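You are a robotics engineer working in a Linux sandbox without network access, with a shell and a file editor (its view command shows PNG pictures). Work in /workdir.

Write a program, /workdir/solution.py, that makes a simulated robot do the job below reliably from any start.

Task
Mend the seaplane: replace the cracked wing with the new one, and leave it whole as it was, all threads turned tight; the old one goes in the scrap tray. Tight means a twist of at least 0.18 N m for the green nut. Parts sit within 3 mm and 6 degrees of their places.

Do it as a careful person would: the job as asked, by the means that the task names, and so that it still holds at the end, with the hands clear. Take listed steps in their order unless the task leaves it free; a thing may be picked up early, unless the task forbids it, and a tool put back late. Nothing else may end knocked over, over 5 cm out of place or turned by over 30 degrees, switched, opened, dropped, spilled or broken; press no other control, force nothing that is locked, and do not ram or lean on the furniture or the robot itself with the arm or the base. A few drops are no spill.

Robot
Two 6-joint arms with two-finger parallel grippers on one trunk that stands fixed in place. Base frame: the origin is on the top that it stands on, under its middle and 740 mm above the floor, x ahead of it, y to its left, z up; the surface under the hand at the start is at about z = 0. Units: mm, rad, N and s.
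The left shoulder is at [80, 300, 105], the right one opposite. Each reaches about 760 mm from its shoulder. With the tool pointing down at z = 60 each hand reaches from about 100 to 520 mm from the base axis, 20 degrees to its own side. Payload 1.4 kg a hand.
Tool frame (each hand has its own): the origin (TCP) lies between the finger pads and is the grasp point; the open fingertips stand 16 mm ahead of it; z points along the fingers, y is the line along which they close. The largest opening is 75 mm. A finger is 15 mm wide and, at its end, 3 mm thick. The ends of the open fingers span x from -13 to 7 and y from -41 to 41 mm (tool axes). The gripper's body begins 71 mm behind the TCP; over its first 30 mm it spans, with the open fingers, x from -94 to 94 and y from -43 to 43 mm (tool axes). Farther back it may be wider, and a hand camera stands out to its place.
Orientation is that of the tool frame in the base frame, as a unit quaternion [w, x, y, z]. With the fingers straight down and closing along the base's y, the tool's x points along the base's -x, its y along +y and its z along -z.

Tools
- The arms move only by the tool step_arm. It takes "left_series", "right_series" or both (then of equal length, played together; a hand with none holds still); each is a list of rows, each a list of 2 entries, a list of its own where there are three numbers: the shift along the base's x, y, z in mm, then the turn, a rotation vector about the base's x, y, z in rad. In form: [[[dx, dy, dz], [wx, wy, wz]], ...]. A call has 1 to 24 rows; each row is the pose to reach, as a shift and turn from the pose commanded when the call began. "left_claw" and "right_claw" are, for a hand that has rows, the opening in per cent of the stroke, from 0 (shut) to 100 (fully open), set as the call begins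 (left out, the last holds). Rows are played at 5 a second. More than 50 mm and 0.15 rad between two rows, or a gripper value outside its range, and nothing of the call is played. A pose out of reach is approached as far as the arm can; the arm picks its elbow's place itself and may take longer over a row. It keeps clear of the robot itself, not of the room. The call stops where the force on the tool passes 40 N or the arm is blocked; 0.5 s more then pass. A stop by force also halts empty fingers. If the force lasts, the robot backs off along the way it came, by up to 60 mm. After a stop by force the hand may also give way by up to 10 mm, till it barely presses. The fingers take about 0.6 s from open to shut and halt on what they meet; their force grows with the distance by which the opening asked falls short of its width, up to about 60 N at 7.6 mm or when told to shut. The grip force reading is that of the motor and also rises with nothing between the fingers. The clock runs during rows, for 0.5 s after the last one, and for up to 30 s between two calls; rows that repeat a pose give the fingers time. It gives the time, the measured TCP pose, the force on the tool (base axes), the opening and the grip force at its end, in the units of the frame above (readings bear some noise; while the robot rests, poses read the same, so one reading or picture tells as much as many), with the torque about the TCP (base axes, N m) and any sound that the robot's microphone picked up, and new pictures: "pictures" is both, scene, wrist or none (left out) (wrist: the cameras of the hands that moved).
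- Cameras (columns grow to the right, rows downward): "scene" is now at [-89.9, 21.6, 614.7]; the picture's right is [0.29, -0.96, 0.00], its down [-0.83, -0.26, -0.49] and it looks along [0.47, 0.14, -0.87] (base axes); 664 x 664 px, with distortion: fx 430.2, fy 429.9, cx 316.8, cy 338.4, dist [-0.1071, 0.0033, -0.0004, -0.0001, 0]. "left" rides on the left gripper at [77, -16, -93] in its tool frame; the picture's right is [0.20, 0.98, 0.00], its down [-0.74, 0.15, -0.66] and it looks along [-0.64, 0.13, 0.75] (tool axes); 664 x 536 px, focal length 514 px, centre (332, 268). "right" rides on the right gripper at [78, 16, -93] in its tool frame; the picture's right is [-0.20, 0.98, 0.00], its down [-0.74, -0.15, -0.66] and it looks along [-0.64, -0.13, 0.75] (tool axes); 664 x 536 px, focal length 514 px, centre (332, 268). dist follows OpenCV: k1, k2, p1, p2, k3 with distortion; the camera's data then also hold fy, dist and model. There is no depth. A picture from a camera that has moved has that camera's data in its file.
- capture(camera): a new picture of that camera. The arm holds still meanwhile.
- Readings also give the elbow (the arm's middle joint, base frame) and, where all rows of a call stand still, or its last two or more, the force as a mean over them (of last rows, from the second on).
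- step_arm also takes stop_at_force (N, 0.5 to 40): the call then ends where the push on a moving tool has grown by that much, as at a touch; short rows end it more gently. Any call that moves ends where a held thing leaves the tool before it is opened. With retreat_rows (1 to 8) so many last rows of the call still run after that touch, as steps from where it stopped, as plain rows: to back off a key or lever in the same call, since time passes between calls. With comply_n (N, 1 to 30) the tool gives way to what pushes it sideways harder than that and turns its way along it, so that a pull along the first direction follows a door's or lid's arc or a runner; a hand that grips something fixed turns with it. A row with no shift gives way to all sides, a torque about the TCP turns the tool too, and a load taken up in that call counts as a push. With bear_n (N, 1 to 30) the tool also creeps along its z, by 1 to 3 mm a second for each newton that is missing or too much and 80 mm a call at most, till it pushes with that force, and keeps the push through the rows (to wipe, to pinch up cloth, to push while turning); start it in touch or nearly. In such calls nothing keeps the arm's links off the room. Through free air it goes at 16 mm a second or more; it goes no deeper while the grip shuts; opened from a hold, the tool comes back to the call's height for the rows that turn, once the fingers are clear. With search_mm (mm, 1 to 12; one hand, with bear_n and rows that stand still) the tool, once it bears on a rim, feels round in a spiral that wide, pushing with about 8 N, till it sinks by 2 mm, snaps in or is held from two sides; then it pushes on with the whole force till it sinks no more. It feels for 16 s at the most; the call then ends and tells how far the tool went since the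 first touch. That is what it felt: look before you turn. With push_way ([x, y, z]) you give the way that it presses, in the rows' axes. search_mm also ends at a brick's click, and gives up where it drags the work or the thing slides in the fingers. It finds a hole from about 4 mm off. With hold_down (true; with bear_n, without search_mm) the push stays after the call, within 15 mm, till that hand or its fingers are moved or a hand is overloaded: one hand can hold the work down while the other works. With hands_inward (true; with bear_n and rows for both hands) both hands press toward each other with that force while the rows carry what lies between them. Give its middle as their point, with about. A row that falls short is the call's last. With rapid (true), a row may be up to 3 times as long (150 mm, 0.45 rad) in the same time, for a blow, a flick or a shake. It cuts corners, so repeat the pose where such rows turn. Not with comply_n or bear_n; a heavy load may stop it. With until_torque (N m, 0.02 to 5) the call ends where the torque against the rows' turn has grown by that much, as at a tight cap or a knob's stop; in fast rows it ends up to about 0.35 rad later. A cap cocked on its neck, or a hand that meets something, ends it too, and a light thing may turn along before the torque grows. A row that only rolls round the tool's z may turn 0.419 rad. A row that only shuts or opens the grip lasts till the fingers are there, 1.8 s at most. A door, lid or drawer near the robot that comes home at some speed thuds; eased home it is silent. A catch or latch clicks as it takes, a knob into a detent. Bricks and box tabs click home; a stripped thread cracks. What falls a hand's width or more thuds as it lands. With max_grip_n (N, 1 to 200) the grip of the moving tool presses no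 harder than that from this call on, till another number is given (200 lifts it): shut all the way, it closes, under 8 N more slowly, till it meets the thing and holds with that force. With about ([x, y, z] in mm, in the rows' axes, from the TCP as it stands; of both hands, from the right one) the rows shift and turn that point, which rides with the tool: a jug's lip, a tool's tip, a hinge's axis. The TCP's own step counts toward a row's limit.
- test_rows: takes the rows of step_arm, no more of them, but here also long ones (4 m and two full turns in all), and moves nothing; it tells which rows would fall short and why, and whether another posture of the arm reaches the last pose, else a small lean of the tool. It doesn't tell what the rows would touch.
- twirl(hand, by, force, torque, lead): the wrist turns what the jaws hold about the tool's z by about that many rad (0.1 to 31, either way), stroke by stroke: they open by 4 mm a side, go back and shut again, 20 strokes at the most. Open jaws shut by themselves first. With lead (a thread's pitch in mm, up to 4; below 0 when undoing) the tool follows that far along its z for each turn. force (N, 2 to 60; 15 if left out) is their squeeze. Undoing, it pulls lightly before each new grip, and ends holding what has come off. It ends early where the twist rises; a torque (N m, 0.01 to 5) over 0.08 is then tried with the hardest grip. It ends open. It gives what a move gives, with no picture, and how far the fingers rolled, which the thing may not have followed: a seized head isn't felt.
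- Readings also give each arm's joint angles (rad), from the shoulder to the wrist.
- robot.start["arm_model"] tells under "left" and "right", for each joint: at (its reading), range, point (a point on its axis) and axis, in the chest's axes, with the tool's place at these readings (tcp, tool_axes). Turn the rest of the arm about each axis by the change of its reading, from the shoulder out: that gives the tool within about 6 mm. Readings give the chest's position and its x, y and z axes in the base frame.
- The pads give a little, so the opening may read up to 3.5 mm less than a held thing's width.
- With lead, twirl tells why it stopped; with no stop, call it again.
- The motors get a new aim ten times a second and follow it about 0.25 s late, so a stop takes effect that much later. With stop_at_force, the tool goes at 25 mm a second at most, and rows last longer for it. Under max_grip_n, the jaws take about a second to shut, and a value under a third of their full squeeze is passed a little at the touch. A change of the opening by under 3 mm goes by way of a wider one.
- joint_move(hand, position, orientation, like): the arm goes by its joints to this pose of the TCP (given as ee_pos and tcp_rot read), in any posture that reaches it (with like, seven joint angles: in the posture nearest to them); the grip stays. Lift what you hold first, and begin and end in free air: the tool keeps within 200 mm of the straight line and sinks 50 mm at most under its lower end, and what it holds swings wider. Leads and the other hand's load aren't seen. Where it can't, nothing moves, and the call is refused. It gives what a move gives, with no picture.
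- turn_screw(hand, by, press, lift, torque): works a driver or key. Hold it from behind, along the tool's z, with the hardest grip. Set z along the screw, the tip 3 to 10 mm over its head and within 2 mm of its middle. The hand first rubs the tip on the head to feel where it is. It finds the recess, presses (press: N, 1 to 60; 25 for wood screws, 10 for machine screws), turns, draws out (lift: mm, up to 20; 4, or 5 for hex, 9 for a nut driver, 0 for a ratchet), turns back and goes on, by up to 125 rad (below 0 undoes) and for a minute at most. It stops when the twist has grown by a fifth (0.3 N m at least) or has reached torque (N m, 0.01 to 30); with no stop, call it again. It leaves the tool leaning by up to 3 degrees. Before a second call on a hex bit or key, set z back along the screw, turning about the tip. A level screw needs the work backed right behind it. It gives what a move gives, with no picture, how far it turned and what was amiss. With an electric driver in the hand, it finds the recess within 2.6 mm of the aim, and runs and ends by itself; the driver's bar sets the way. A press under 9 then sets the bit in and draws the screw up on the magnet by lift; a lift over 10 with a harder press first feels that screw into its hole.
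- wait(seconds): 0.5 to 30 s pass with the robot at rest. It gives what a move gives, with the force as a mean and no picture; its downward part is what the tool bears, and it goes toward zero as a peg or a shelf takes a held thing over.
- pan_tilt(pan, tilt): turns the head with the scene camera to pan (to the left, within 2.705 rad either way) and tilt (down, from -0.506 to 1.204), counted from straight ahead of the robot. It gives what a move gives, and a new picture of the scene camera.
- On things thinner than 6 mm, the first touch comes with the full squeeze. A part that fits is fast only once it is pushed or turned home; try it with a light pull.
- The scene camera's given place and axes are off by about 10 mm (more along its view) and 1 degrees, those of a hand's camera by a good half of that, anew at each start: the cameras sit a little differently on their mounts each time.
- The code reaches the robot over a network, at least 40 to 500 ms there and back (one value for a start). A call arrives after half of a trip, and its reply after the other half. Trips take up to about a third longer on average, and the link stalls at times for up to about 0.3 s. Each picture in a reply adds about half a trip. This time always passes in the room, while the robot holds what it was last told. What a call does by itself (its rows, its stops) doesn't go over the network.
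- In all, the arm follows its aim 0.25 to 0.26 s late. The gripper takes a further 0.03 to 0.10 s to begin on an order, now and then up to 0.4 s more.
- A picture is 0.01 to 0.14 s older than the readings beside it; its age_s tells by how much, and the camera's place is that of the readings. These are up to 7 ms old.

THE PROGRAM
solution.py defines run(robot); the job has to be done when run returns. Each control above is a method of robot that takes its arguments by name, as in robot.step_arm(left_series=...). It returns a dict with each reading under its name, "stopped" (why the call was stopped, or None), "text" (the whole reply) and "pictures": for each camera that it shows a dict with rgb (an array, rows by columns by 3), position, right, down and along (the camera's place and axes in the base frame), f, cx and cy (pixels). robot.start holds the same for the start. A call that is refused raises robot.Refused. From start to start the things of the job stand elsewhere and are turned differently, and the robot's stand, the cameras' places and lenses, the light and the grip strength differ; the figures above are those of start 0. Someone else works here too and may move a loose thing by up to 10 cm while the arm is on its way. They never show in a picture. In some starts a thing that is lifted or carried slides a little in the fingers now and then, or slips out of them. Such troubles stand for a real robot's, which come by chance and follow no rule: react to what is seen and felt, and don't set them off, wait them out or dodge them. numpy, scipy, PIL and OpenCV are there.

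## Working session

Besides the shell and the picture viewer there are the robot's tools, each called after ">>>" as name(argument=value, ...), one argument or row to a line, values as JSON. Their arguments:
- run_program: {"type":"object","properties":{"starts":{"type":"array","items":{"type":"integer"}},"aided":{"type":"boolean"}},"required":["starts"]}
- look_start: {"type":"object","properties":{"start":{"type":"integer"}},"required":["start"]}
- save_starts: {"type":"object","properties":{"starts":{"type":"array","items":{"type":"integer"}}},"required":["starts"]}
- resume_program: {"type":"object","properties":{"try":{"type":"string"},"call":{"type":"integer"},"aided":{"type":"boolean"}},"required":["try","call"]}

Start 0 reads:
time_s: 0.0
left_ee_pos: [399.3, 297.2, 111.6]
left_tcp_rot: [-0.006, -0.001, 1.0, -0.002]
left_force: [0.8, -0.5, -0.3]
left_moment: [0.03, 0.0, -0.01]
left_grip_width: 74.8
left_grip_force: 0.0
left_joint angles: [0.005, 0.445, 0.0, 1.333, 1.374, 1.567, 0.007]
left_elbow: [194.4, 297.3, 344.2]
right_ee_pos: [399.1, -296.8, 118.9]
right_tcp_rot: [-0.015, 0.001, 1.0, 0.003]
right_force: [0.4, 0.7, -0.5]
right_moment: [-0.01, -0.01, 0.01]
right_grip_width: 74.9
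right_grip_force: 0.0
right_joint angles: [0.007, 0.464, 0.0, 1.279, 1.426, 1.566, 0.007]
right_elbow: [197.5, -299.6, 340.4]
chest position: [-0.0, 0.1, 105.2]
chest axes: [[1.0, 0.0, 0.0], [0.0, 1.0, 0.0], [0.0, 0.0, 1.0]]
head pan, tilt: [0.298, 1.058]
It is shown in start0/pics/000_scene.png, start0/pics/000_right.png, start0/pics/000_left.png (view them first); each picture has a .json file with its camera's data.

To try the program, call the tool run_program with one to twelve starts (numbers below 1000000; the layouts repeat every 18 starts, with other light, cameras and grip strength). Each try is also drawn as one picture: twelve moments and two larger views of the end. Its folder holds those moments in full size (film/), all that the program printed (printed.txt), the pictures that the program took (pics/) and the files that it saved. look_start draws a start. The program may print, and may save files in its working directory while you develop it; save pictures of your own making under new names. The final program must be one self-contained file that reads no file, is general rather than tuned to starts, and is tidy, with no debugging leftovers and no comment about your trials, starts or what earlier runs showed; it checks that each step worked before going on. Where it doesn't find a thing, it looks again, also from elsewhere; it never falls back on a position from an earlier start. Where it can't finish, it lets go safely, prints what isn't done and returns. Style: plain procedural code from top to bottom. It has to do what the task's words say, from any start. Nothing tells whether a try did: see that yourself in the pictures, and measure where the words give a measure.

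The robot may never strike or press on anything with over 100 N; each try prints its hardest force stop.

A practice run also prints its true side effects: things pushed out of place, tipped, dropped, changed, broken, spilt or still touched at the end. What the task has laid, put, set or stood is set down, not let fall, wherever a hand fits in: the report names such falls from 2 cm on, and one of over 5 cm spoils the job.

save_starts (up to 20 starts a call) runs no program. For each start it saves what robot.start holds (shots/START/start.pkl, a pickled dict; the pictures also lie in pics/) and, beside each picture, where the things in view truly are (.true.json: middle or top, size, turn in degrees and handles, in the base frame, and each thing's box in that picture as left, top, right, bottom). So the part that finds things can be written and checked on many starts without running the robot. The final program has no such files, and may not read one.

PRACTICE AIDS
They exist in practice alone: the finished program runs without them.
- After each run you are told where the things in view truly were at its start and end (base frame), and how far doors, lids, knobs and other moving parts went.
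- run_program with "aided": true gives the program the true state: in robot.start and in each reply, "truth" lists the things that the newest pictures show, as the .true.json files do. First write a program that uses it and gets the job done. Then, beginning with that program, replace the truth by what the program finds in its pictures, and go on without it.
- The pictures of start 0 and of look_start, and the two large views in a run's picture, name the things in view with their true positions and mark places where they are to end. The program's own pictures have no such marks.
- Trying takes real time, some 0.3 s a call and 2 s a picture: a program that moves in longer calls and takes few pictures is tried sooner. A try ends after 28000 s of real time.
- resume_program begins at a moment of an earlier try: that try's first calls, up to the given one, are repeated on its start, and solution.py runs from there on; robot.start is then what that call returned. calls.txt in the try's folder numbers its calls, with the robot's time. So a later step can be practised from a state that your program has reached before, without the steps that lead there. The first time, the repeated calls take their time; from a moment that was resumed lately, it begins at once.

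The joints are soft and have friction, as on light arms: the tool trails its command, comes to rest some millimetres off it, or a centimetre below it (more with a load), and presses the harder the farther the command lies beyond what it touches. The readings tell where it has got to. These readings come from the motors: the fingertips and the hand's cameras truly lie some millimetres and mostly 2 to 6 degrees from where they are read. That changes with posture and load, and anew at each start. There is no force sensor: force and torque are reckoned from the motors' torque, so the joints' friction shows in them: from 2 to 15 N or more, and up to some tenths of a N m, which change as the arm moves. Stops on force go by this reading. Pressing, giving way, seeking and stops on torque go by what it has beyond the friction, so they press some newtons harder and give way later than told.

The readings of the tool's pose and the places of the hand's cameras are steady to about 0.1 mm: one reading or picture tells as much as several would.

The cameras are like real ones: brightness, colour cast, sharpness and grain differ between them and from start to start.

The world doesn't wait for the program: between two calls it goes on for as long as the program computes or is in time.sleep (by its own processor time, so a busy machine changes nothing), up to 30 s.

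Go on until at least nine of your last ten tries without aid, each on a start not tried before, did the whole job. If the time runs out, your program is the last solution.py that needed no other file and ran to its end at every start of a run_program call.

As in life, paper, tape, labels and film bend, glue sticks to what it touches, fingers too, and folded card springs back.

```bash
cd /workdir; ls -laR . | head -50; cat start0/pics/*.json; nproc; free -g; python3 -c "import cv2, scipy, numpy; print(cv2.__version__, scipy.__version__, numpy.__version__)"; python3 --version
```

```text
.:
total 16
drwxr-xr-x  4 agent agent 4096 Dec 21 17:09 .
drwxr-xr-x 22 root  root  4096 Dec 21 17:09 ..
drwxr-xr-x  2 agent agent 4096 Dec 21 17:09 pics
drwxr-xr-x  3 agent agent 4096 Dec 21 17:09 start0

./pics:
total 8
drwxr-xr-x 2 agent agent 4096 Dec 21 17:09 .
drwxr-xr-x 4 agent agent 4096 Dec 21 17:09 ..

./start0:
total 12
drwxr-xr-x 3 agent agent 4096 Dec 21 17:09 .
drwxr-xr-x 4 agent agent 4096 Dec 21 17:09 ..
drwxr-xr-x 2 agent agent 4096 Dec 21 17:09 pics

./start0/pics:
total 1260
drwxr-xr-x 2 agent agent   4096 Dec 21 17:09 .
drwxr-xr-x 3 agent agent   4096 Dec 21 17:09 ..
-rw-r--r-- 1 agent agent    194 Jan  1  1970 000_left.json
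-rw-r--r-- 1 agent agent 386290 Jan  1  1970 000_left.png
-rw-r--r-- 1 agent agent    198 Jan  1  1970 000_right.json
-rw-r--r-- 1 agent agent 328562 Jan  1  1970 000_right.png
-rw-r--r-- 1 agent agent    272 Jan  1  1970 000_scene.json
-rw-r--r-- 1 agent agent 548052 Jan  1  1970 000_scene.png
{"position": [322.2, 280.8, 205.9], "right": [-0.2048, 0.9788, -0.001], "down": [0.7473, 0.157, 0.6456], "along": [0.6321, 0.1314, -0.7637], "f": 513.5, "cx": 332.0, "cy": 268.0, "age_s": 0.023}{"position": [323.9, -282.2, 215.4], "right": [0.2041, 0.9789, -0.0027], "down": [0.7586, -0.1564, 0.6325], "along": [0.6188, -0.1312, -0.7745], "f": 513.5, "cx": 332.0, "cy": 268.0, "age_s": 0.036}{"position": [-89.9, 21.6, 614.7], "right": [0.2934, -0.956, 0.0], "down": [-0.8327, -0.2555, -0.4913], "along": [0.4696, 0.1441, -0.871], "f": 430.2, "cx": 316.8, "cy": 338.4, "fy": 429.9, "dist": [-0.1071, 0.0033, -0.0004, -0.0001, 0], "model": "radial", "age_s": 0.026}2
               total        used        free      shared  buff/cache   available
Mem:               3           0           3           0           0           3
Swap:              0           0           0
4.12.0 1.16.1 2.3.5
Python 3.13.15
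```

View /workdir/start0/pics/000_scene.png

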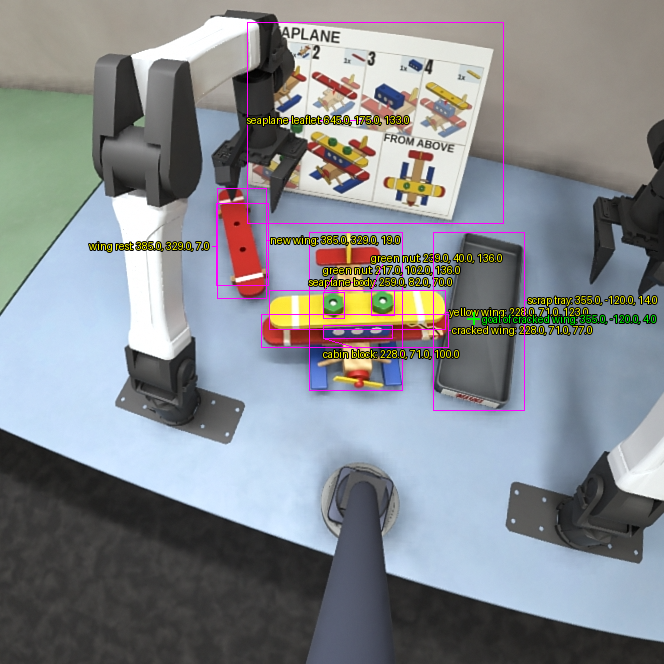

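View /workdir/start0/pics/000_right.png

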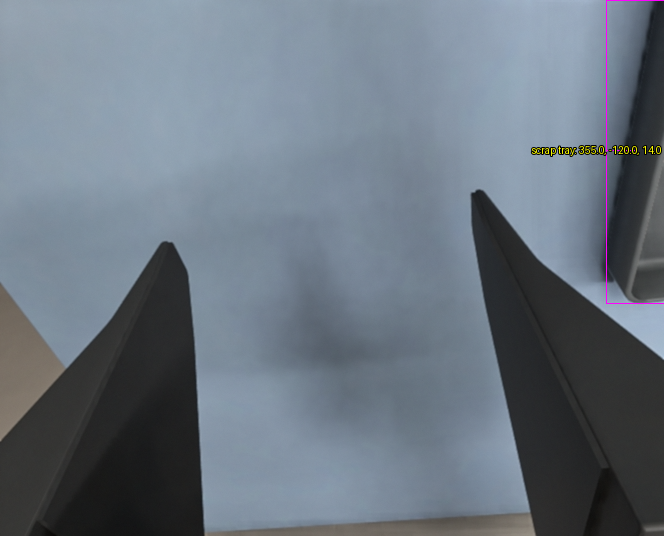

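View /workdir/start0/pics/000_left.png

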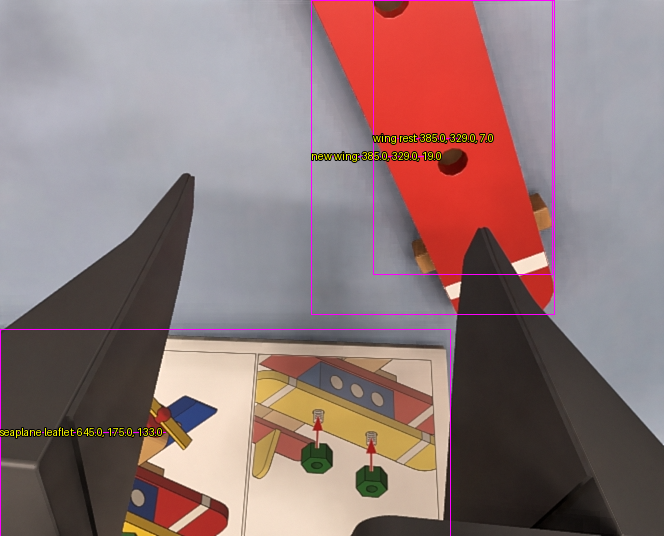

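>>> save_starts(
  starts=[0,1,2,3,4,5,6,7,8,9,10,11,12,13,14,15,16,17],
)

```text
shots/0: start.pkl, pics/000_scene.true.json, pics/000_right.true.json, pics/000_left.true.json
shots/1: start.pkl, pics/000_scene.true.json, pics/000_right.true.json, pics/000_left.true.json
shots/2: start.pkl, pics/000_scene.true.json, pics/000_right.true.json, pics/000_left.true.json
shots/3: start.pkl, pics/000_scene.true.json, pics/000_right.true.json, pics/000_left.true.json
shots/4: start.pkl, pics/000_scene.true.json, pics/000_right.true.json, pics/000_left.true.json
shots/5: start.pkl, pics/000_scene.true.json, pics/000_right.true.json, pics/000_left.true.json
shots/6: start.pkl, pics/000_scene.true.json, pics/000_right.true.json, pics/000_left.true.json
shots/7: start.pkl, pics/000_scene.true.json, pics/000_right.true.json, pics/000_left.true.json
shots/8: start.pkl, pics/000_scene.true.json, pics/000_right.true.json, pics/000_left.true.json
shots/9: start.pkl, pics/000_scene.true.json, pics/000_right.true.json, pics/000_left.true.json
shots/10: start.pkl, pics/000_scene.true.json, pics/000_right.true.json, pics/000_left.true.json
shots/11: start.pkl, pics/000_scene.true.json, pics/000_right.true.json, pics/000_left.true.json
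shots/12: start.pkl, pics/000_scene.true.json, pics/000_right.true.json, pics/000_left.true.json
shots/13: start.pkl, pics/000_scene.true.json, pics/000_right.true.json, pics/000_left.true.json
shots/14: start.pkl, pics/000_scene.true.json, pics/000_right.true.json, pics/000_left.true.json
shots/15: start.pkl, pics/000_scene.true.json, pics/000_right.true.json, pics/000_left.true.json
shots/16: start.pkl, pics/000_scene.true.json, pics/000_right.true.json, pics/000_left.true.json
shots/17: start.pkl, pics/000_scene.true.json, pics/000_right.true.json, pics/000_left.true.json
```

```bash
cd /workdir; ls -R shots | head -40; cat shots/0/pics/*scene*.true.json; pip list 2>/dev/null
```

```text
shots:
0
1
10
11
12
13
14
15
16
17
2
3
4
5
6
7
8
9

shots/0:
pics
start.pkl

shots/0/pics:
000_left.json
000_left.png
000_left.true.json
000_right.json
000_right.png
000_right.true.json
000_scene.json
000_scene.png
000_scene.true.json

shots/1:
pics
start.pkl

shots/1/pics:
{"time_s": 0.0, "things": [{"name": "seaplane body", "centre": [259.0, 82.0, 70.0], "size": [138.0, 237.0, 140.0], "yaw": -70.0, "tilt": 0, "foot_top_z": [0.0, 140.0], "box": [309, 232, 402, 390]}, {"name": "new wing", "centre": [385.0, 329.0, 19.0], "size": [270.0, 48.0, 10.0], "yaw": 33.0, "tilt": 0, "foot_top_z": [14.0, 24.0], "box": [217, 188, 266, 298]}, {"name": "cabin block", "centre": [228.0, 71.0, 100.0], "size": [94.0, 42.0, 36.0], "yaw": -70.0, "tilt": 0, "foot_top_z": [82.0, 118.0], "box": [323, 325, 392, 338]}, {"name": "yellow wing", "centre": [228.0, 71.0, 123.0], "size": [240.0, 48.0, 10.0], "yaw": -70.0, "tilt": 0, "foot_top_z": [118.0, 128.0], "box": [269, 290, 445, 329]}, {"name": "green nut", "centre": [217.0, 102.0, 136.0], "size": [27.0, 31.0, 16.0], "yaw": -70.0, "tilt": 0, "foot_top_z": [128.0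, 144.0], "box": [323, 292, 344, 318]}, {"name": "green nut", "centre": [239.0, 40.0, 136.0], "size": [27.0, 31.0, 16.0], "yaw": -70.0, "tilt": 0, "foot_top_z": [128.0, 144.0], "box": [371, 290, 394, 315]}, {"name": "cracked wing", "centre": [228.0, 71.0, 77.0], "size": [270.0, 48.0, 10.0], "yaw": -70.0, "tilt": 0, "foot_top_z": [72.0, 82.0], "box": [261, 314, 448, 347]}, {"name": "scrap", "top": [355.0, -120.0, 4.0], "size": [104.0, 314.0], "yaw": -90.0}, {"name": "wing rest", "centre": [385.0, 329.0, 7.0], "size": [64.0, 182.0, 14.0], "yaw": -57.0, "tilt": 0, "foot_top_z": [0.0, 14.0], "box": [216, 203, 268, 285]}, {"name": "scrap tray", "centre": [355.0, -120.0, 14.0], "size": [110.0, 320.0, 28.0], "yaw": -90.0, "tilt": 0, "foot_top_z": [0.0, 28.0], "box": [433, 232, 524, 410]}, {"name": "seaplane leaflet", "centre": [645.0, 175.0, 133.0], "size": [420.0, 193.0, 265.0], "yaw": -87.0, "tilt": 0, "foot_top_z": [0.0, 265.0], "box": [247, 22, 503, 223]}]}
```

```bash
cd /workdir; cat > show_starts.py <<'E'
import json,pickle,numpy as np,cv2
for s in range(18):
    t=json.load(open(f'shots/{s}/pics/000_scene.true.json'))
    st=pickle.load(open(f'shots/{s}/start.pkl','rb'))
    print(s, 'cam',st['pictures']['scene']['position'], st['head pan, tilt'] if 'head pan, tilt' in st else '', st['left_ee_pos'], st['right_ee_pos'], st.get('chest position'))
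    for th in t['things']:
        print('    ',th['name'],th.get('centre',th.get('top')),th['size'],th['yaw'],th.get('tilt'))
print(st.keys())
for k,v in st.items():
    if k!='pictures': print(k,v)
for k,v in st['pictures'].items(): print(k,{a:b for a,b in v.items() if a!='rgb'})
ims=[cv2.imread(f'shots/{s}/pics/000_scene.png') for s in range(18)]
print([i.shape for i in ims])
for k in range(3):
    rows=[np.hstack([cv2.resize(i,(664,664)) for i in ims[k*6+r*3:k*6+r*3+3]]) for r in range(2)]
    cv2.imwrite(f'/tmp/m{k}.png',np.vstack(rows))
E
python3 show_starts.py
```

```text
0 cam [-89.9  21.6 614.7] [0.298, 1.058] [399.3, 297.2, 111.6] [399.1, -296.8, 118.9] [-0.0, 0.1, 105.2]
     seaplane body [259.0, 82.0, 70.0] [138.0, 237.0, 140.0] -70.0 0
     new wing [385.0, 329.0, 19.0] [270.0, 48.0, 10.0] 33.0 0
     cabin block [228.0, 71.0, 100.0] [94.0, 42.0, 36.0] -70.0 0
     yellow wing [228.0, 71.0, 123.0] [240.0, 48.0, 10.0] -70.0 0
     green nut [217.0, 102.0, 136.0] [27.0, 31.0, 16.0] -70.0 0
     green nut [239.0, 40.0, 136.0] [27.0, 31.0, 16.0] -70.0 0
     cracked wing [228.0, 71.0, 77.0] [270.0, 48.0, 10.0] -70.0 0
     scrap [355.0, -120.0, 4.0] [104.0, 314.0] -90.0 None
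     wing rest [385.0, 329.0, 7.0] [64.0, 182.0, 14.0] -57.0 0
     scrap tray [355.0, -120.0, 14.0] [110.0, 320.0, 28.0] -90.0 0
     seaplane leaflet [645.0, 175.0, 133.0] [420.0, 193.0, 265.0] -87.0 0
1 cam [-8.590e+01 -2.000e-01  6.154e+02] [-0.002, 1.049] [398.5, 296.3, 115.0] [398.9, -296.4, 121.8] [-0.1, -0.0, 104.9]
     seaplane body [213.0, -7.0, 70.0] [138.0, 237.0, 140.0] -91.0 0
     new wing [233.0, 191.0, 19.0] [270.0, 48.0, 10.0] 5.0 0
     cabin block [180.0, -6.0, 100.0] [94.0, 42.0, 36.0] -91.0 0
     yellow wing [180.0, -6.0, 123.0] [240.0, 48.0, 10.0] -91.0 0
     green nut [181.0, 27.0, 136.0] [27.0, 31.0, 16.0] -91.0 0
     green nut [179.0, -39.0, 136.0] [27.0, 31.0, 16.0] -91.0 0
     cracked wing [180.0, -6.0, 77.0] [270.0, 48.0, 10.0] -91.0 0
     scrap [355.0, -220.0, 4.0] [104.0, 314.0] -90.0 None
     scrap tray [355.0, -220.0, 14.0] [110.0, 320.0, 28.0] -90.0 0
     wing rest [233.0, 191.0, 7.0] [64.0, 182.0, 14.0] -85.0 0
     seaplane leaflet [663.0, -27.0, 133.0] [420.0, 193.0, 265.0] -90.0 0
2 cam [-91.4  -9.4 611.1] [-0.136, 1.108] [396.3, 296.7, 118.4] [398.7, -296.7, 119.0] [0.1, -0.1, 105.0]
     seaplane body [282.0, -35.0, 70.0] [138.0, 237.0, 140.0] -117.0 0
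     new wing [251.0, 180.0, 19.0] [270.0, 48.0, 10.0] 9.0 0
     cabin block [253.0, -20.0, 100.0] [94.0, 42.0, 36.0] -117.0 0
     yellow wing [253.0, -20.0, 123.0] [240.0, 48.0, 10.0] -117.0 0
     green nut [268.0, 10.0, 136.0] [27.0, 31.0, 16.0] -117.0 0
     green nut [238.0, -49.0, 136.0] [27.0, 31.0, 16.0] -117.0 0
     cracked wing [253.0, -20.0, 77.0] [270.0, 48.0, 10.0] -117.0 0
     scrap [355.0, -270.0, 4.0] [104.0, 314.0] -90.0 None
     scrap tray [355.0, -270.0, 14.0] [110.0, 320.0, 28.0] -90.0 0
     wing rest [251.0, 180.0, 7.0] [64.0, 182.0, 14.0] -81.0 0
     seaplane leaflet [639.0, -60.0, 133.0] [420.0, 193.0, 265.0] -89.0 0
3 cam [-74.5  15.3 629.7] [0.176, 0.871] [398.4, 295.6, 112.2] [398.4, -296.2, 118.8] [-0.0, 0.0, 105.0]
     seaplane body [321.0, 38.0, 70.0] [138.0, 237.0, 140.0] -79.0 0
     new wing [380.0, 294.0, 19.0] [270.0, 48.0, 10.0] 0.0 0
     cabin block [289.0, 31.0, 100.0] [94.0, 42.0, 36.0] -79.0 0
     yellow wing [289.0, 31.0, 123.0] [240.0, 48.0, 10.0] -79.0 0
     green nut [282.0, 64.0, 136.0] [27.0, 31.0, 16.0] -79.0 0
     green nut [295.0, -1.0, 136.0] [27.0, 31.0, 16.0] -79.0 0
     cracked wing [289.0, 31.0, 77.0] [270.0, 48.0, 10.0] -79.0 0
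     scrap [355.0, -170.0, 4.0] [104.0, 314.0] -90.0 None
     wing rest [380.0, 294.0, 7.0] [64.0, 182.0, 14.0] -90.0 0
     scrap tray [355.0, -170.0, 14.0] [110.0, 320.0, 28.0] -90.0 0
     seaplane leaflet [654.0, -31.0, 133.0] [420.0, 193.0, 265.0] -88.0 0
4 cam [-87.1 -10.1 614.9] [-0.138, 1.054] [399.1, 296.1, 112.2] [398.6, -296.7, 118.7] [0.1, 0.1, 104.9]
     seaplane body [233.0, -64.0, 70.0] [138.0, 237.0, 140.0] -126.0 0
     new wing [189.0, 152.0, 19.0] [270.0, 48.0, 10.0] 7.0 0
     cabin block [206.0, -45.0, 100.0] [94.0, 42.0, 36.0] -126.0 0
     yellow wing [206.0, -45.0, 123.0] [240.0, 48.0, 10.0] -126.0 0
     green nut [226.0, -18.0, 136.0] [27.0, 31.0, 16.0] -126.0 0
     green nut [187.0, -71.0, 136.0] [27.0, 31.0, 16.0] -126.0 0
     cracked wing [206.0, -45.0, 77.0] [270.0, 48.0, 10.0] -126.0 0
     scrap [305.0, -320.0, 4.0] [104.0, 314.0] -90.0 None
     scrap tray [305.0, -320.0, 14.0] [110.0, 320.0, 28.0] -90.0 0
     wing rest [189.0, 152.0, 7.0] [64.0, 182.0, 14.0] -83.0 0
     seaplane leaflet [606.0, -68.0, 133.0] [420.0, 193.0, 265.0] -89.0 0
5 cam [-87.8  -8.1 614. ] [-0.112, 1.066] [397.0, 297.2, 111.9] [398.6, -296.7, 118.7] [-0.1, -0.1, 104.9]
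     seaplane body [333.0, -14.0, 70.0] [138.0, 237.0, 140.0] -112.0 0
     new wing [229.0, 175.0, 19.0] [270.0, 48.0, 10.0] 2.0 0
     cabin block [302.0, -1.0, 100.0] [94.0, 42.0, 36.0] -112.0 0
     yellow wing [302.0, -1.0, 123.0] [240.0, 48.0, 10.0] -112.0 0
     green nut [315.0, 29.0, 136.0] [27.0, 31.0, 16.0] -112.0 0
     green nut [290.0, -32.0, 136.0] [27.0, 31.0, 16.0] -112.0 0
     cracked wing [302.0, -1.0, 77.0] [270.0, 48.0, 10.0] -112.0 0
     scrap [355.0, -270.0, 4.0] [104.0, 314.0] -90.0 None
     scrap tray [355.0, -270.0, 14.0] [110.0, 320.0, 28.0] -90.0 0
     wing rest [229.0, 175.0, 7.0] [64.0, 182.0, 14.0] -88.0 0
     seaplane leaflet [625.0, 29.0, 133.0] [420.0, 193.0, 265.0] -88.0 0
6 cam [-86.9   6.4 613.7] [0.087, 1.063] [397.7, 296.2, 112.3] [398.2, -296.2, 119.2] [0.0, 0.1, 104.9]
     seaplane body [251.0, 22.0, 70.0] [138.0, 237.0, 140.0] -93.0 0
     new wing [248.0, 197.0, 19.0] [270.0, 48.0, 10.0] -21.0 0
     cabin block [217.0, 24.0, 100.0] [94.0, 42.0, 36.0] -93.0 0
     yellow wing [217.0, 24.0, 123.0] [240.0, 48.0, 10.0] -93.0 0
     green nut [219.0, 57.0, 136.0] [27.0, 31.0, 16.0] -93.0 0
     green nut [215.0, -9.0, 136.0] [27.0, 31.0, 16.0] -93.0 0
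     cracked wing [217.0, 24.0, 77.0] [270.0, 48.0, 10.0] -93.0 0
     scrap [355.0, -270.0, 4.0] [104.0, 314.0] -90.0 None
     scrap tray [355.0, -270.0, 14.0] [110.0, 320.0, 28.0] -90.0 0
     wing rest [248.0, 197.0, 7.0] [64.0, 182.0, 14.0] -111.0 0
     seaplane leaflet [642.0, -26.0, 133.0] [420.0, 193.0, 265.0] -89.0 0
7 cam [-76.8  14.4 626.6] [0.171, 0.908] [396.9, 296.2, 111.3] [398.6, -297.0, 117.6] [0.0, 0.3, 104.9]
     seaplane body [349.0, 31.0, 70.0] [138.0, 237.0, 140.0] -63.0 0
     new wing [294.0, 267.0, 19.0] [270.0, 48.0, 10.0] -14.0 0
     cabin block [319.0, 16.0, 100.0] [94.0, 42.0, 36.0] -63.0 0
     yellow wing [319.0, 16.0, 123.0] [240.0, 48.0, 10.0] -63.0 0
     green nut [304.0, 46.0, 136.0] [27.0, 31.0, 16.0] -63.0 0
     green nut [334.0, -13.0, 136.0] [27.0, 31.0, 16.0] -63.0 0
     cracked wing [319.0, 16.0, 77.0] [270.0, 48.0, 10.0] -63.0 0
     scrap [355.0, -170.0, 4.0] [104.0, 314.0] -90.0 None
     wing rest [294.0, 267.0, 7.0] [64.0, 182.0, 14.0] -104.0 0
     scrap tray [355.0, -170.0, 14.0] [110.0, 320.0, 28.0] -90.0 0
     seaplane leaflet [638.0, 88.0, 133.0] [420.0, 193.0, 265.0] -89.0 0
8 cam [-78.5  -3.5 623.2] [-0.044, 0.948] [398.7, 296.1, 110.6] [398.3, -295.8, 119.0] [0.1, -0.0, 105.0]
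     seaplane body [279.0, -62.0, 70.0] [138.0, 237.0, 140.0] -116.0 0
     new wing [223.0, 144.0, 19.0] [270.0, 48.0, 10.0] 6.0 0
     cabin block [249.0, -47.0, 100.0] [94.0, 42.0, 36.0] -116.0 0
     yellow wing [249.0, -47.0, 123.0] [240.0, 48.0, 10.0] -116.0 0
     green nut [264.0, -18.0, 136.0] [27.0, 31.0, 16.0] -116.0 0
     green nut [234.0, -77.0, 136.0] [27.0, 31.0, 16.0] -116.0 0
     cracked wing [249.0, -47.0, 77.0] [270.0, 48.0, 10.0] -116.0 0
     scrap [355.0, -270.0, 4.0] [104.0, 314.0] -90.0 None
     scrap tray [355.0, -270.0, 14.0] [110.0, 320.0, 28.0] -90.0 0
     wing rest [223.0, 144.0, 7.0] [64.0, 182.0, 14.0] -84.0 0
     seaplane leaflet [615.0, 67.0, 133.0] [420.0, 193.0, 265.0] -82.0 0
9 cam [-91.8   4.2 610.3] [0.063, 1.121] [397.5, 296.4, 112.7] [398.5, -297.7, 119.1] [0.0, -0.0, 105.0]
     seaplane body [285.0, 0.0, 70.0] [138.0, 237.0, 140.0] -76.0 0
     new wing [325.0, 165.0, 19.0] [270.0, 48.0, 10.0] 8.0 0
     cabin block [253.0, -8.0, 100.0] [94.0, 42.0, 36.0] -76.0 0
     yellow wing [253.0, -8.0, 123.0] [240.0, 48.0, 10.0] -76.0 0
     green nut [245.0, 24.0, 136.0] [27.0, 31.0, 16.0] -76.0 0
     green nut [261.0, -40.0, 136.0] [27.0, 31.0, 16.0] -76.0 0
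     cracked wing [253.0, -8.0, 77.0] [270.0, 48.0, 10.0] -76.0 0
     scrap [355.0, -270.0, 4.0] [104.0, 314.0] -90.0 None
     scrap tray [355.0, -270.0, 14.0] [110.0, 320.0, 28.0] -90.0 0
     wing rest [325.0, 165.0, 7.0] [64.0, 182.0, 14.0] -82.0 0
     seaplane leaflet [637.0, -55.0, 133.0] [420.0, 193.0, 265.0] -90.0 0
10 cam [-86.3  -6.6 615.3] [-0.089, 1.049] [399.4, 296.0, 101.3] [399.5, -296.5, 117.3] [-0.2, -0.1, 105.1]
     seaplane body [210.0, 30.0, 70.0] [138.0, 237.0, 140.0] -93.0 0
     new wing [326.0, 206.0, 19.0] [270.0, 48.0, 10.0] -18.0 0
     cabin block [177.0, 32.0, 100.0] [94.0, 42.0, 36.0] -93.0 0
     yellow wing [177.0, 32.0, 123.0] [240.0, 48.0, 10.0] -93.0 0
     green nut [179.0, 65.0, 136.0] [27.0, 31.0, 16.0] -93.0 0
     green nut [175.0, -1.0, 136.0] [27.0, 31.0, 16.0] -93.0 0
     cracked wing [177.0, 32.0, 77.0] [270.0, 48.0, 10.0] -93.0 0
     scrap [355.0, -270.0, 4.0] [104.0, 314.0] -90.0 None
     scrap tray [355.0, -270.0, 14.0] [110.0, 320.0, 28.0] -90.0 0
     wing rest [326.0, 206.0, 7.0] [64.0, 182.0, 14.0] -108.0 0
     seaplane leaflet [604.0, 52.0, 133.0] [420.0, 193.0, 265.0] -95.0 0
11 cam [-84.2   6.5 617.4] [0.086, 1.023] [398.0, 296.7, 113.5] [396.5, -296.9, 120.7] [-0.1, 0.1, 104.9]
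     seaplane body [197.0, 64.0, 70.0] [138.0, 237.0, 140.0] -93.0 0
     new wing [376.0, 278.0, 19.0] [270.0, 48.0, 10.0] -7.0 0
     cabin block [164.0, 66.0, 100.0] [94.0, 42.0, 36.0] -93.0 0
     yellow wing [164.0, 66.0, 123.0] [240.0, 48.0, 10.0] -93.0 0
     green nut [166.0, 99.0, 136.0] [27.0, 31.0, 16.0] -93.0 0
     green nut [162.0, 33.0, 136.0] [27.0, 31.0, 16.0] -93.0 0
     cracked wing [164.0, 66.0, 77.0] [270.0, 48.0, 10.0] -93.0 0
     scrap [355.0, -170.0, 4.0] [104.0, 314.0] -90.0 None
     wing rest [376.0, 278.0, 7.0] [64.0, 182.0, 14.0] -97.0 0
     scrap tray [355.0, -170.0, 14.0] [110.0, 320.0, 28.0] -90.0 0
     seaplane leaflet [637.0, 100.0, 133.0] [420.0, 193.0, 265.0] -92.0 0
12 cam [-94.4   3.5 608.2] [0.052, 1.152] [397.9, 296.0, 113.5] [397.2, -297.0, 120.4] [-0.1, -0.0, 105.0]
     seaplane body [197.0, 22.0, 70.0] [138.0, 237.0, 140.0] -103.0 0
     new wing [300.0, 247.0, 19.0] [270.0, 48.0, 10.0] 9.0 0
     cabin block [165.0, 29.0, 100.0] [94.0, 42.0, 36.0] -103.0 0
     yellow wing [165.0, 29.0, 123.0] [240.0, 48.0, 10.0] -103.0 0
     green nut [172.0, 62.0, 136.0] [27.0, 31.0, 16.0] -103.0 0
     green nut [157.0, -3.0, 136.0] [27.0, 31.0, 16.0] -103.0 0
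     cracked wing [165.0, 29.0, 77.0] [270.0, 48.0, 10.0] -103.0 0
     scrap [305.0, -220.0, 4.0] [104.0, 314.0] -90.0 None
     wing rest [300.0, 247.0, 7.0] [64.0, 182.0, 14.0] -81.0 0
     scrap tray [305.0, -220.0, 14.0] [110.0, 320.0, 28.0] -90.0 0
     seaplane leaflet [564.0, 129.0, 133.0] [420.0, 193.0, 265.0] -88.0 0
13 cam [-83.9  -5.1 617.4] [-0.066, 1.021] [396.7, 296.7, 112.3] [398.8, -296.4, 119.0] [0.0, -0.2, 105.1]
     seaplane body [334.0, 79.0, 70.0] [138.0, 237.0, 140.0] -95.0 0
     new wing [271.0, 227.0, 19.0] [270.0, 48.0, 10.0] 5.0 0
     cabin block [301.0, 82.0, 100.0] [94.0, 42.0, 36.0] -95.0 0
     yellow wing [301.0, 82.0, 123.0] [240.0, 48.0, 10.0] -95.0 0
     green nut [304.0, 115.0, 136.0] [27.0, 31.0, 16.0] -95.0 0
     green nut [298.0, 50.0, 136.0] [27.0, 31.0, 16.0] -95.0 0
     cracked wing [301.0, 82.0, 77.0] [270.0, 48.0, 10.0] -95.0 0
     scrap [355.0, -170.0, 4.0] [104.0, 314.0] -90.0 None
     scrap tray [355.0, -170.0, 14.0] [110.0, 320.0, 28.0] -90.0 0
     wing rest [271.0, 227.0, 7.0] [64.0, 182.0, 14.0] -85.0 0
     seaplane leaflet [614.0, 165.0, 133.0] [420.0, 193.0, 265.0] -98.0 0
14 cam [-80.5  11.2 621.8] [0.14, 0.967] [397.1, 296.5, 112.6] [399.1, -296.6, 119.0] [-0.0, 0.1, 105.0]
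     seaplane body [295.0, 88.0, 70.0] [138.0, 237.0, 140.0] -55.0 0
     new wing [300.0, 299.0, 19.0] [270.0, 48.0, 10.0] -9.0 0
     cabin block [267.0, 69.0, 100.0] [94.0, 42.0, 36.0] -55.0 0
     yellow wing [267.0, 69.0, 123.0] [240.0, 48.0, 10.0] -55.0 0
     green nut [248.0, 96.0, 136.0] [27.0, 31.0, 16.0] -55.0 0
     green nut [286.0, 42.0, 136.0] [27.0, 31.0, 16.0] -55.0 0
     cracked wing [267.0, 69.0, 77.0] [270.0, 48.0, 10.0] -55.0 0
     scrap [355.0, -170.0, 4.0] [104.0, 314.0] -90.0 None
     wing rest [300.0, 299.0, 7.0] [64.0, 182.0, 14.0] -99.0 0
     scrap tray [355.0, -170.0, 14.0] [110.0, 320.0, 28.0] -90.0 0
     seaplane leaflet [651.0, 123.0, 133.0] [420.0, 193.0, 265.0] -89.0 0
15 cam [-8.030e+01  1.000e-01  6.211e+02] [0.0, 0.974] [397.3, 296.2, 117.1] [399.0, -296.3, 117.5] [0.1, -0.0, 104.8]
     seaplane body [384.0, -106.0, 70.0] [138.0, 237.0, 140.0] -101.0 0
     new wing [221.0, 155.0, 19.0] [270.0, 48.0, 10.0] 0.0 0
     cabin block [352.0, -100.0, 100.0] [94.0, 42.0, 36.0] -101.0 0
     yellow wing [352.0, -100.0, 123.0] [240.0, 48.0, 10.0] -101.0 0
     green nut [358.0, -67.0, 136.0] [27.0, 31.0, 16.0] -101.0 0
     green nut [346.0, -132.0, 136.0] [27.0, 31.0, 16.0] -101.0 0
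     cracked wing [352.0, -100.0, 77.0] [270.0, 48.0, 10.0] -101.0 0
     scrap [355.0, -270.0, 4.0] [104.0, 314.0] -90.0 None
     scrap tray [355.0, -270.0, 14.0] [110.0, 320.0, 28.0] -90.0 0
     wing rest [221.0, 155.0, 7.0] [64.0, 182.0, 14.0] -90.0 0
     seaplane leaflet [646.0, -41.0, 133.0] [420.0, 193.0, 265.0] -94.0 0
16 cam [-92.6  25.4 613.5] [0.36, 1.075] [397.4, 296.1, 112.2] [398.6, -296.7, 118.5] [-0.1, 0.2, 105.2]
     seaplane body [339.0, 93.0, 70.0] [138.0, 237.0, 140.0] -129.0 0
     new wing [285.0, 331.0, 19.0] [270.0, 48.0, 10.0] -20.0 0
     cabin block [313.0, 114.0, 100.0] [94.0, 42.0, 36.0] -129.0 0
     yellow wing [313.0, 114.0, 123.0] [240.0, 48.0, 10.0] -129.0 0
     green nut [333.0, 140.0, 136.0] [27.0, 31.0, 16.0] -129.0 0
     green nut [292.0, 88.0, 136.0] [27.0, 31.0, 16.0] -129.0 0
     cracked wing [313.0, 114.0, 77.0] [270.0, 48.0, 10.0] -129.0 0
     scrap [305.0, -120.0, 4.0] [104.0, 314.0] -90.0 None
     wing rest [285.0, 331.0, 7.0] [64.0, 182.0, 14.0] -110.0 0
     scrap tray [305.0, -120.0, 14.0] [110.0, 320.0, 28.0] -90.0 0
     seaplane leaflet [602.0, 63.0, 133.0] [420.0, 193.0, 265.0] -89.0 0
17 cam [-87.4   3.3 614.1] [0.045, 1.066] [398.3, 295.9, 109.1] [398.4, -296.1, 116.7] [0.2, -0.0, 104.9]
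     seaplane body [242.0, 20.0, 70.0] [138.0, 237.0, 140.0] -126.0 0
     new wing [325.0, 260.0, 19.0] [270.0, 48.0, 10.0] 18.0 0
     cabin block [215.0, 39.0, 100.0] [94.0, 42.0, 36.0] -126.0 0
     yellow wing [215.0, 39.0, 123.0] [240.0, 48.0, 10.0] -126.0 0
     green nut [235.0, 66.0, 136.0] [27.0, 31.0, 16.0] -126.0 0
     green nut [196.0, 13.0, 136.0] [27.0, 31.0, 16.0] -126.0 0
     cracked wing [215.0, 39.0, 77.0] [270.0, 48.0, 10.0] -126.0 0
     scrap [355.0, -220.0, 4.0] [104.0, 314.0] -90.0 None
     wing rest [325.0, 260.0, 7.0] [64.0, 182.0, 14.0] -72.0 0
     scrap tray [355.0, -220.0, 14.0] [110.0, 320.0, 28.0] -90.0 0
     seaplane leaflet [646.0, -28.0, 133.0] [420.0, 193.0, 265.0] -92.0 0
dict_keys(['stopped', 'text', 'time_s', 'left_ee_pos', 'left_tcp_rot', 'left_force', 'left_moment', 'left_grip_width', 'left_grip_force', 'left_joint angles', 'left_elbow', 'right_ee_pos', 'right_tcp_rot', 'right_force', 'right_moment', 'right_grip_width', 'right_grip_force', 'right_joint angles', 'right_elbow', 'chest position', 'chest axes', 'head pan, tilt', 'pictures', 'arm_model'])
stopped None
text time_s: 0.0
left_ee_pos: [398.3, 295.9, 109.1]
left_tcp_rot: [-0.007, 0.0, 1.0, -0.003]
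left_force: [0.9, 0.3, 0.1]
left_moment: [0.03, -0.03, -0.02]
left_grip_width: 75.2
left_grip_force: 0.0
left_joint angles: [0.007, 0.445, 0.0, 1.346, 1.367, 1.564, 0.007]
left_elbow: [196.1, 301.2, 339.8]
right_ee_pos: [398.4, -296.1, 116.7]
right_tcp_rot: [-0.015, 0.0, 1.0, 0.003]
right_force: [-0.4, -0.5, -0.2]
right_moment: [-0.02, -0.02, -0.03]
right_grip_width: 75.0
right_grip_force: 0.1
right_joint angles: [0.007, 0.463, 0.0, 1.292, 1.417, 1.564, 0.007]
right_elbow: [199.6, -298.2, 340.1]
chest position: [0.2, -0.0, 104.9]
chest axes: [[1.0, 0.0, 0.0], [0.0, 1.0, 0.0], [0.0, 0.0, 1.0]]
head pan, tilt: [0.045, 1.066]
time_s 0.0
left_ee_pos [398.3, 295.9, 109.1]
left_tcp_rot [-0.007, 0.0, 1.0, -0.003]
left_force [0.9, 0.3, 0.1]
left_moment [0.03, -0.03, -0.02]
left_grip_width 75.2
left_grip_force 0.0
left_joint angles [0.007, 0.445, 0.0, 1.346, 1.367, 1.564, 0.007]
left_elbow [196.1, 301.2, 339.8]
right_ee_pos [398.4, -296.1, 116.7]
right_tcp_rot [-0.015, 0.0, 1.0, 0.003]
right_force [-0.4, -0.5, -0.2]
right_moment [-0.02, -0.02, -0.03]
right_grip_width 75.0
right_grip_force 0.1
right_joint angles [0.007, 0.463, 0.0, 1.292, 1.417, 1.564, 0.007]
right_elbow [199.6, -298.2, 340.1]
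chest position [0.2, -0.0, 104.9]
chest axes [[1.0, 0.0, 0.0], [0.0, 1.0, 0.0], [0.0, 0.0, 1.0]]
head pan, tilt [0.045, 1.066]
arm_model {'left': {'at': [0.00733, 0.44471, 0.0, 1.34513, 1.36607, 1.56294, 0.00716], 'range': [[-2.58309, 3.01942], [-1.53589, 2.05949], [0.0, 0.0], [0.03491, 3.05433], [-1.53589, 1.53589], [0.03491, 3.10669], [-2.05949, 2.05949]], 'point': [[60.0, 300.0, -40.9], [80.0, 299.8, 0.0], [80.0, 299.8, 0.0], [193.6, 299.0, 238.4], [445.8, 297.1, 243.7], [484.2, 296.9, 169.1], [444.2, 296.9, 134.4]], 'axis': [[0.0, 0.0, -1.0], [0.0073, 1.0, 0.0], [0.0, 0.0, 0.0], [0.0073, 1.0, 0.0], [0.0073, 1.0, 0.0], [0.9999, -0.0073, -0.0144], [0.0145, 0.0077, 0.9999]], 'slides': [False, False, False, False, False, False, False], 'tcp': [398.3, 295.9, 4.0], 'tool_axes': [[-0.9999, 0.0003, 0.0145], [0.0002, 1.0, -0.0077], [-0.0145, -0.0077, -0.9999]]}, 'right': {'at': [0.00716, 0.46269, 0.0, 1.29172, 1.41721, 1.56382, 0.00663], 'range': [[-2.58309, 3.01942], [-1.53589, 2.05949], [0.0, 0.0], [0.03491, 3.05433], [-1.53589, 1.53589], [0.03491, 3.10669], [-2.05949, 2.05949]], 'point': [[60.0, -300.0, -40.9], [80.0, -299.8, 0.0], [80.0, -299.8, 0.0], [197.8, -299.0, 236.3], [449.7, -297.2, 250.5], [486.9, -296.9, 175.4], [446.4, -297.0, 141.3]], 'axis': [[0.0, 0.0, 1.0], [-0.0072, 1.0, 0.0], [0.0, 0.0, 0.0], [-0.0072, 1.0, 0.0], [-0.0072, 1.0, 0.0], [-0.9995, -0.0072, 0.0301], [-0.0301, 0.0067, -0.9995]], 'slides': [False, False, False, False, False, False, False], 'tcp': [398.4, -296.1, 11.7], 'tool_axes': [[-0.9995, -0.0005, 0.0301], [-0.0003, 1.0, 0.0067], [-0.0301, 0.0067, -0.9995]]}}
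scene {'position': array([-87.4,   3.3, 614.1]), 'right': array([ 0.0454, -0.999 ,  0.    ]), 'down': array([-0.8744, -0.0397, -0.4835]), 'along': array([ 0.4831,  0.0219, -0.8753]), 'f': 401.9, 'cx': 316.8, 'cy': 338.4, 'fy': 401.6, 'dist': array([-1.071e-01,  3.300e-03, -4.000e-04, -1.000e-04,  0.000e+00]), 'model': 'radial', 'age_s': 0.089}
right {'position': array([ 323.3, -281. ,  213.2]), 'right': array([ 2.028e-01,  9.792e-01, -1.000e-04]), 'down': array([ 0.7585, -0.157 ,  0.6324]), 'along': array([ 0.6193, -0.1284, -0.7746]), 'f': 513.5, 'cx': 332.0, 'cy': 268.0, 'age_s': 0.081}
left {'position': array([321.9, 280.5, 203.9]), 'right': array([-0.2024,  0.9793, -0.005 ]), 'down': array([0.7484, 0.158 , 0.6442]), 'along': array([ 0.6316,  0.1268, -0.7649]), 'f': 513.5, 'cx': 332.0, 'cy': 268.0, 'age_s': 0.087}
[(664, 664, 3), (664, 664, 3), (664, 664, 3), (664, 664, 3), (664, 664, 3), (664, 664, 3), (664, 664, 3), (664, 664, 3), (664, 664, 3), (664, 664, 3), (664, 664, 3), (664, 664, 3), (664, 664, 3), (664, 664, 3), (664, 664, 3), (664, 664, 3), (664, 664, 3), (664, 664, 3)]
```

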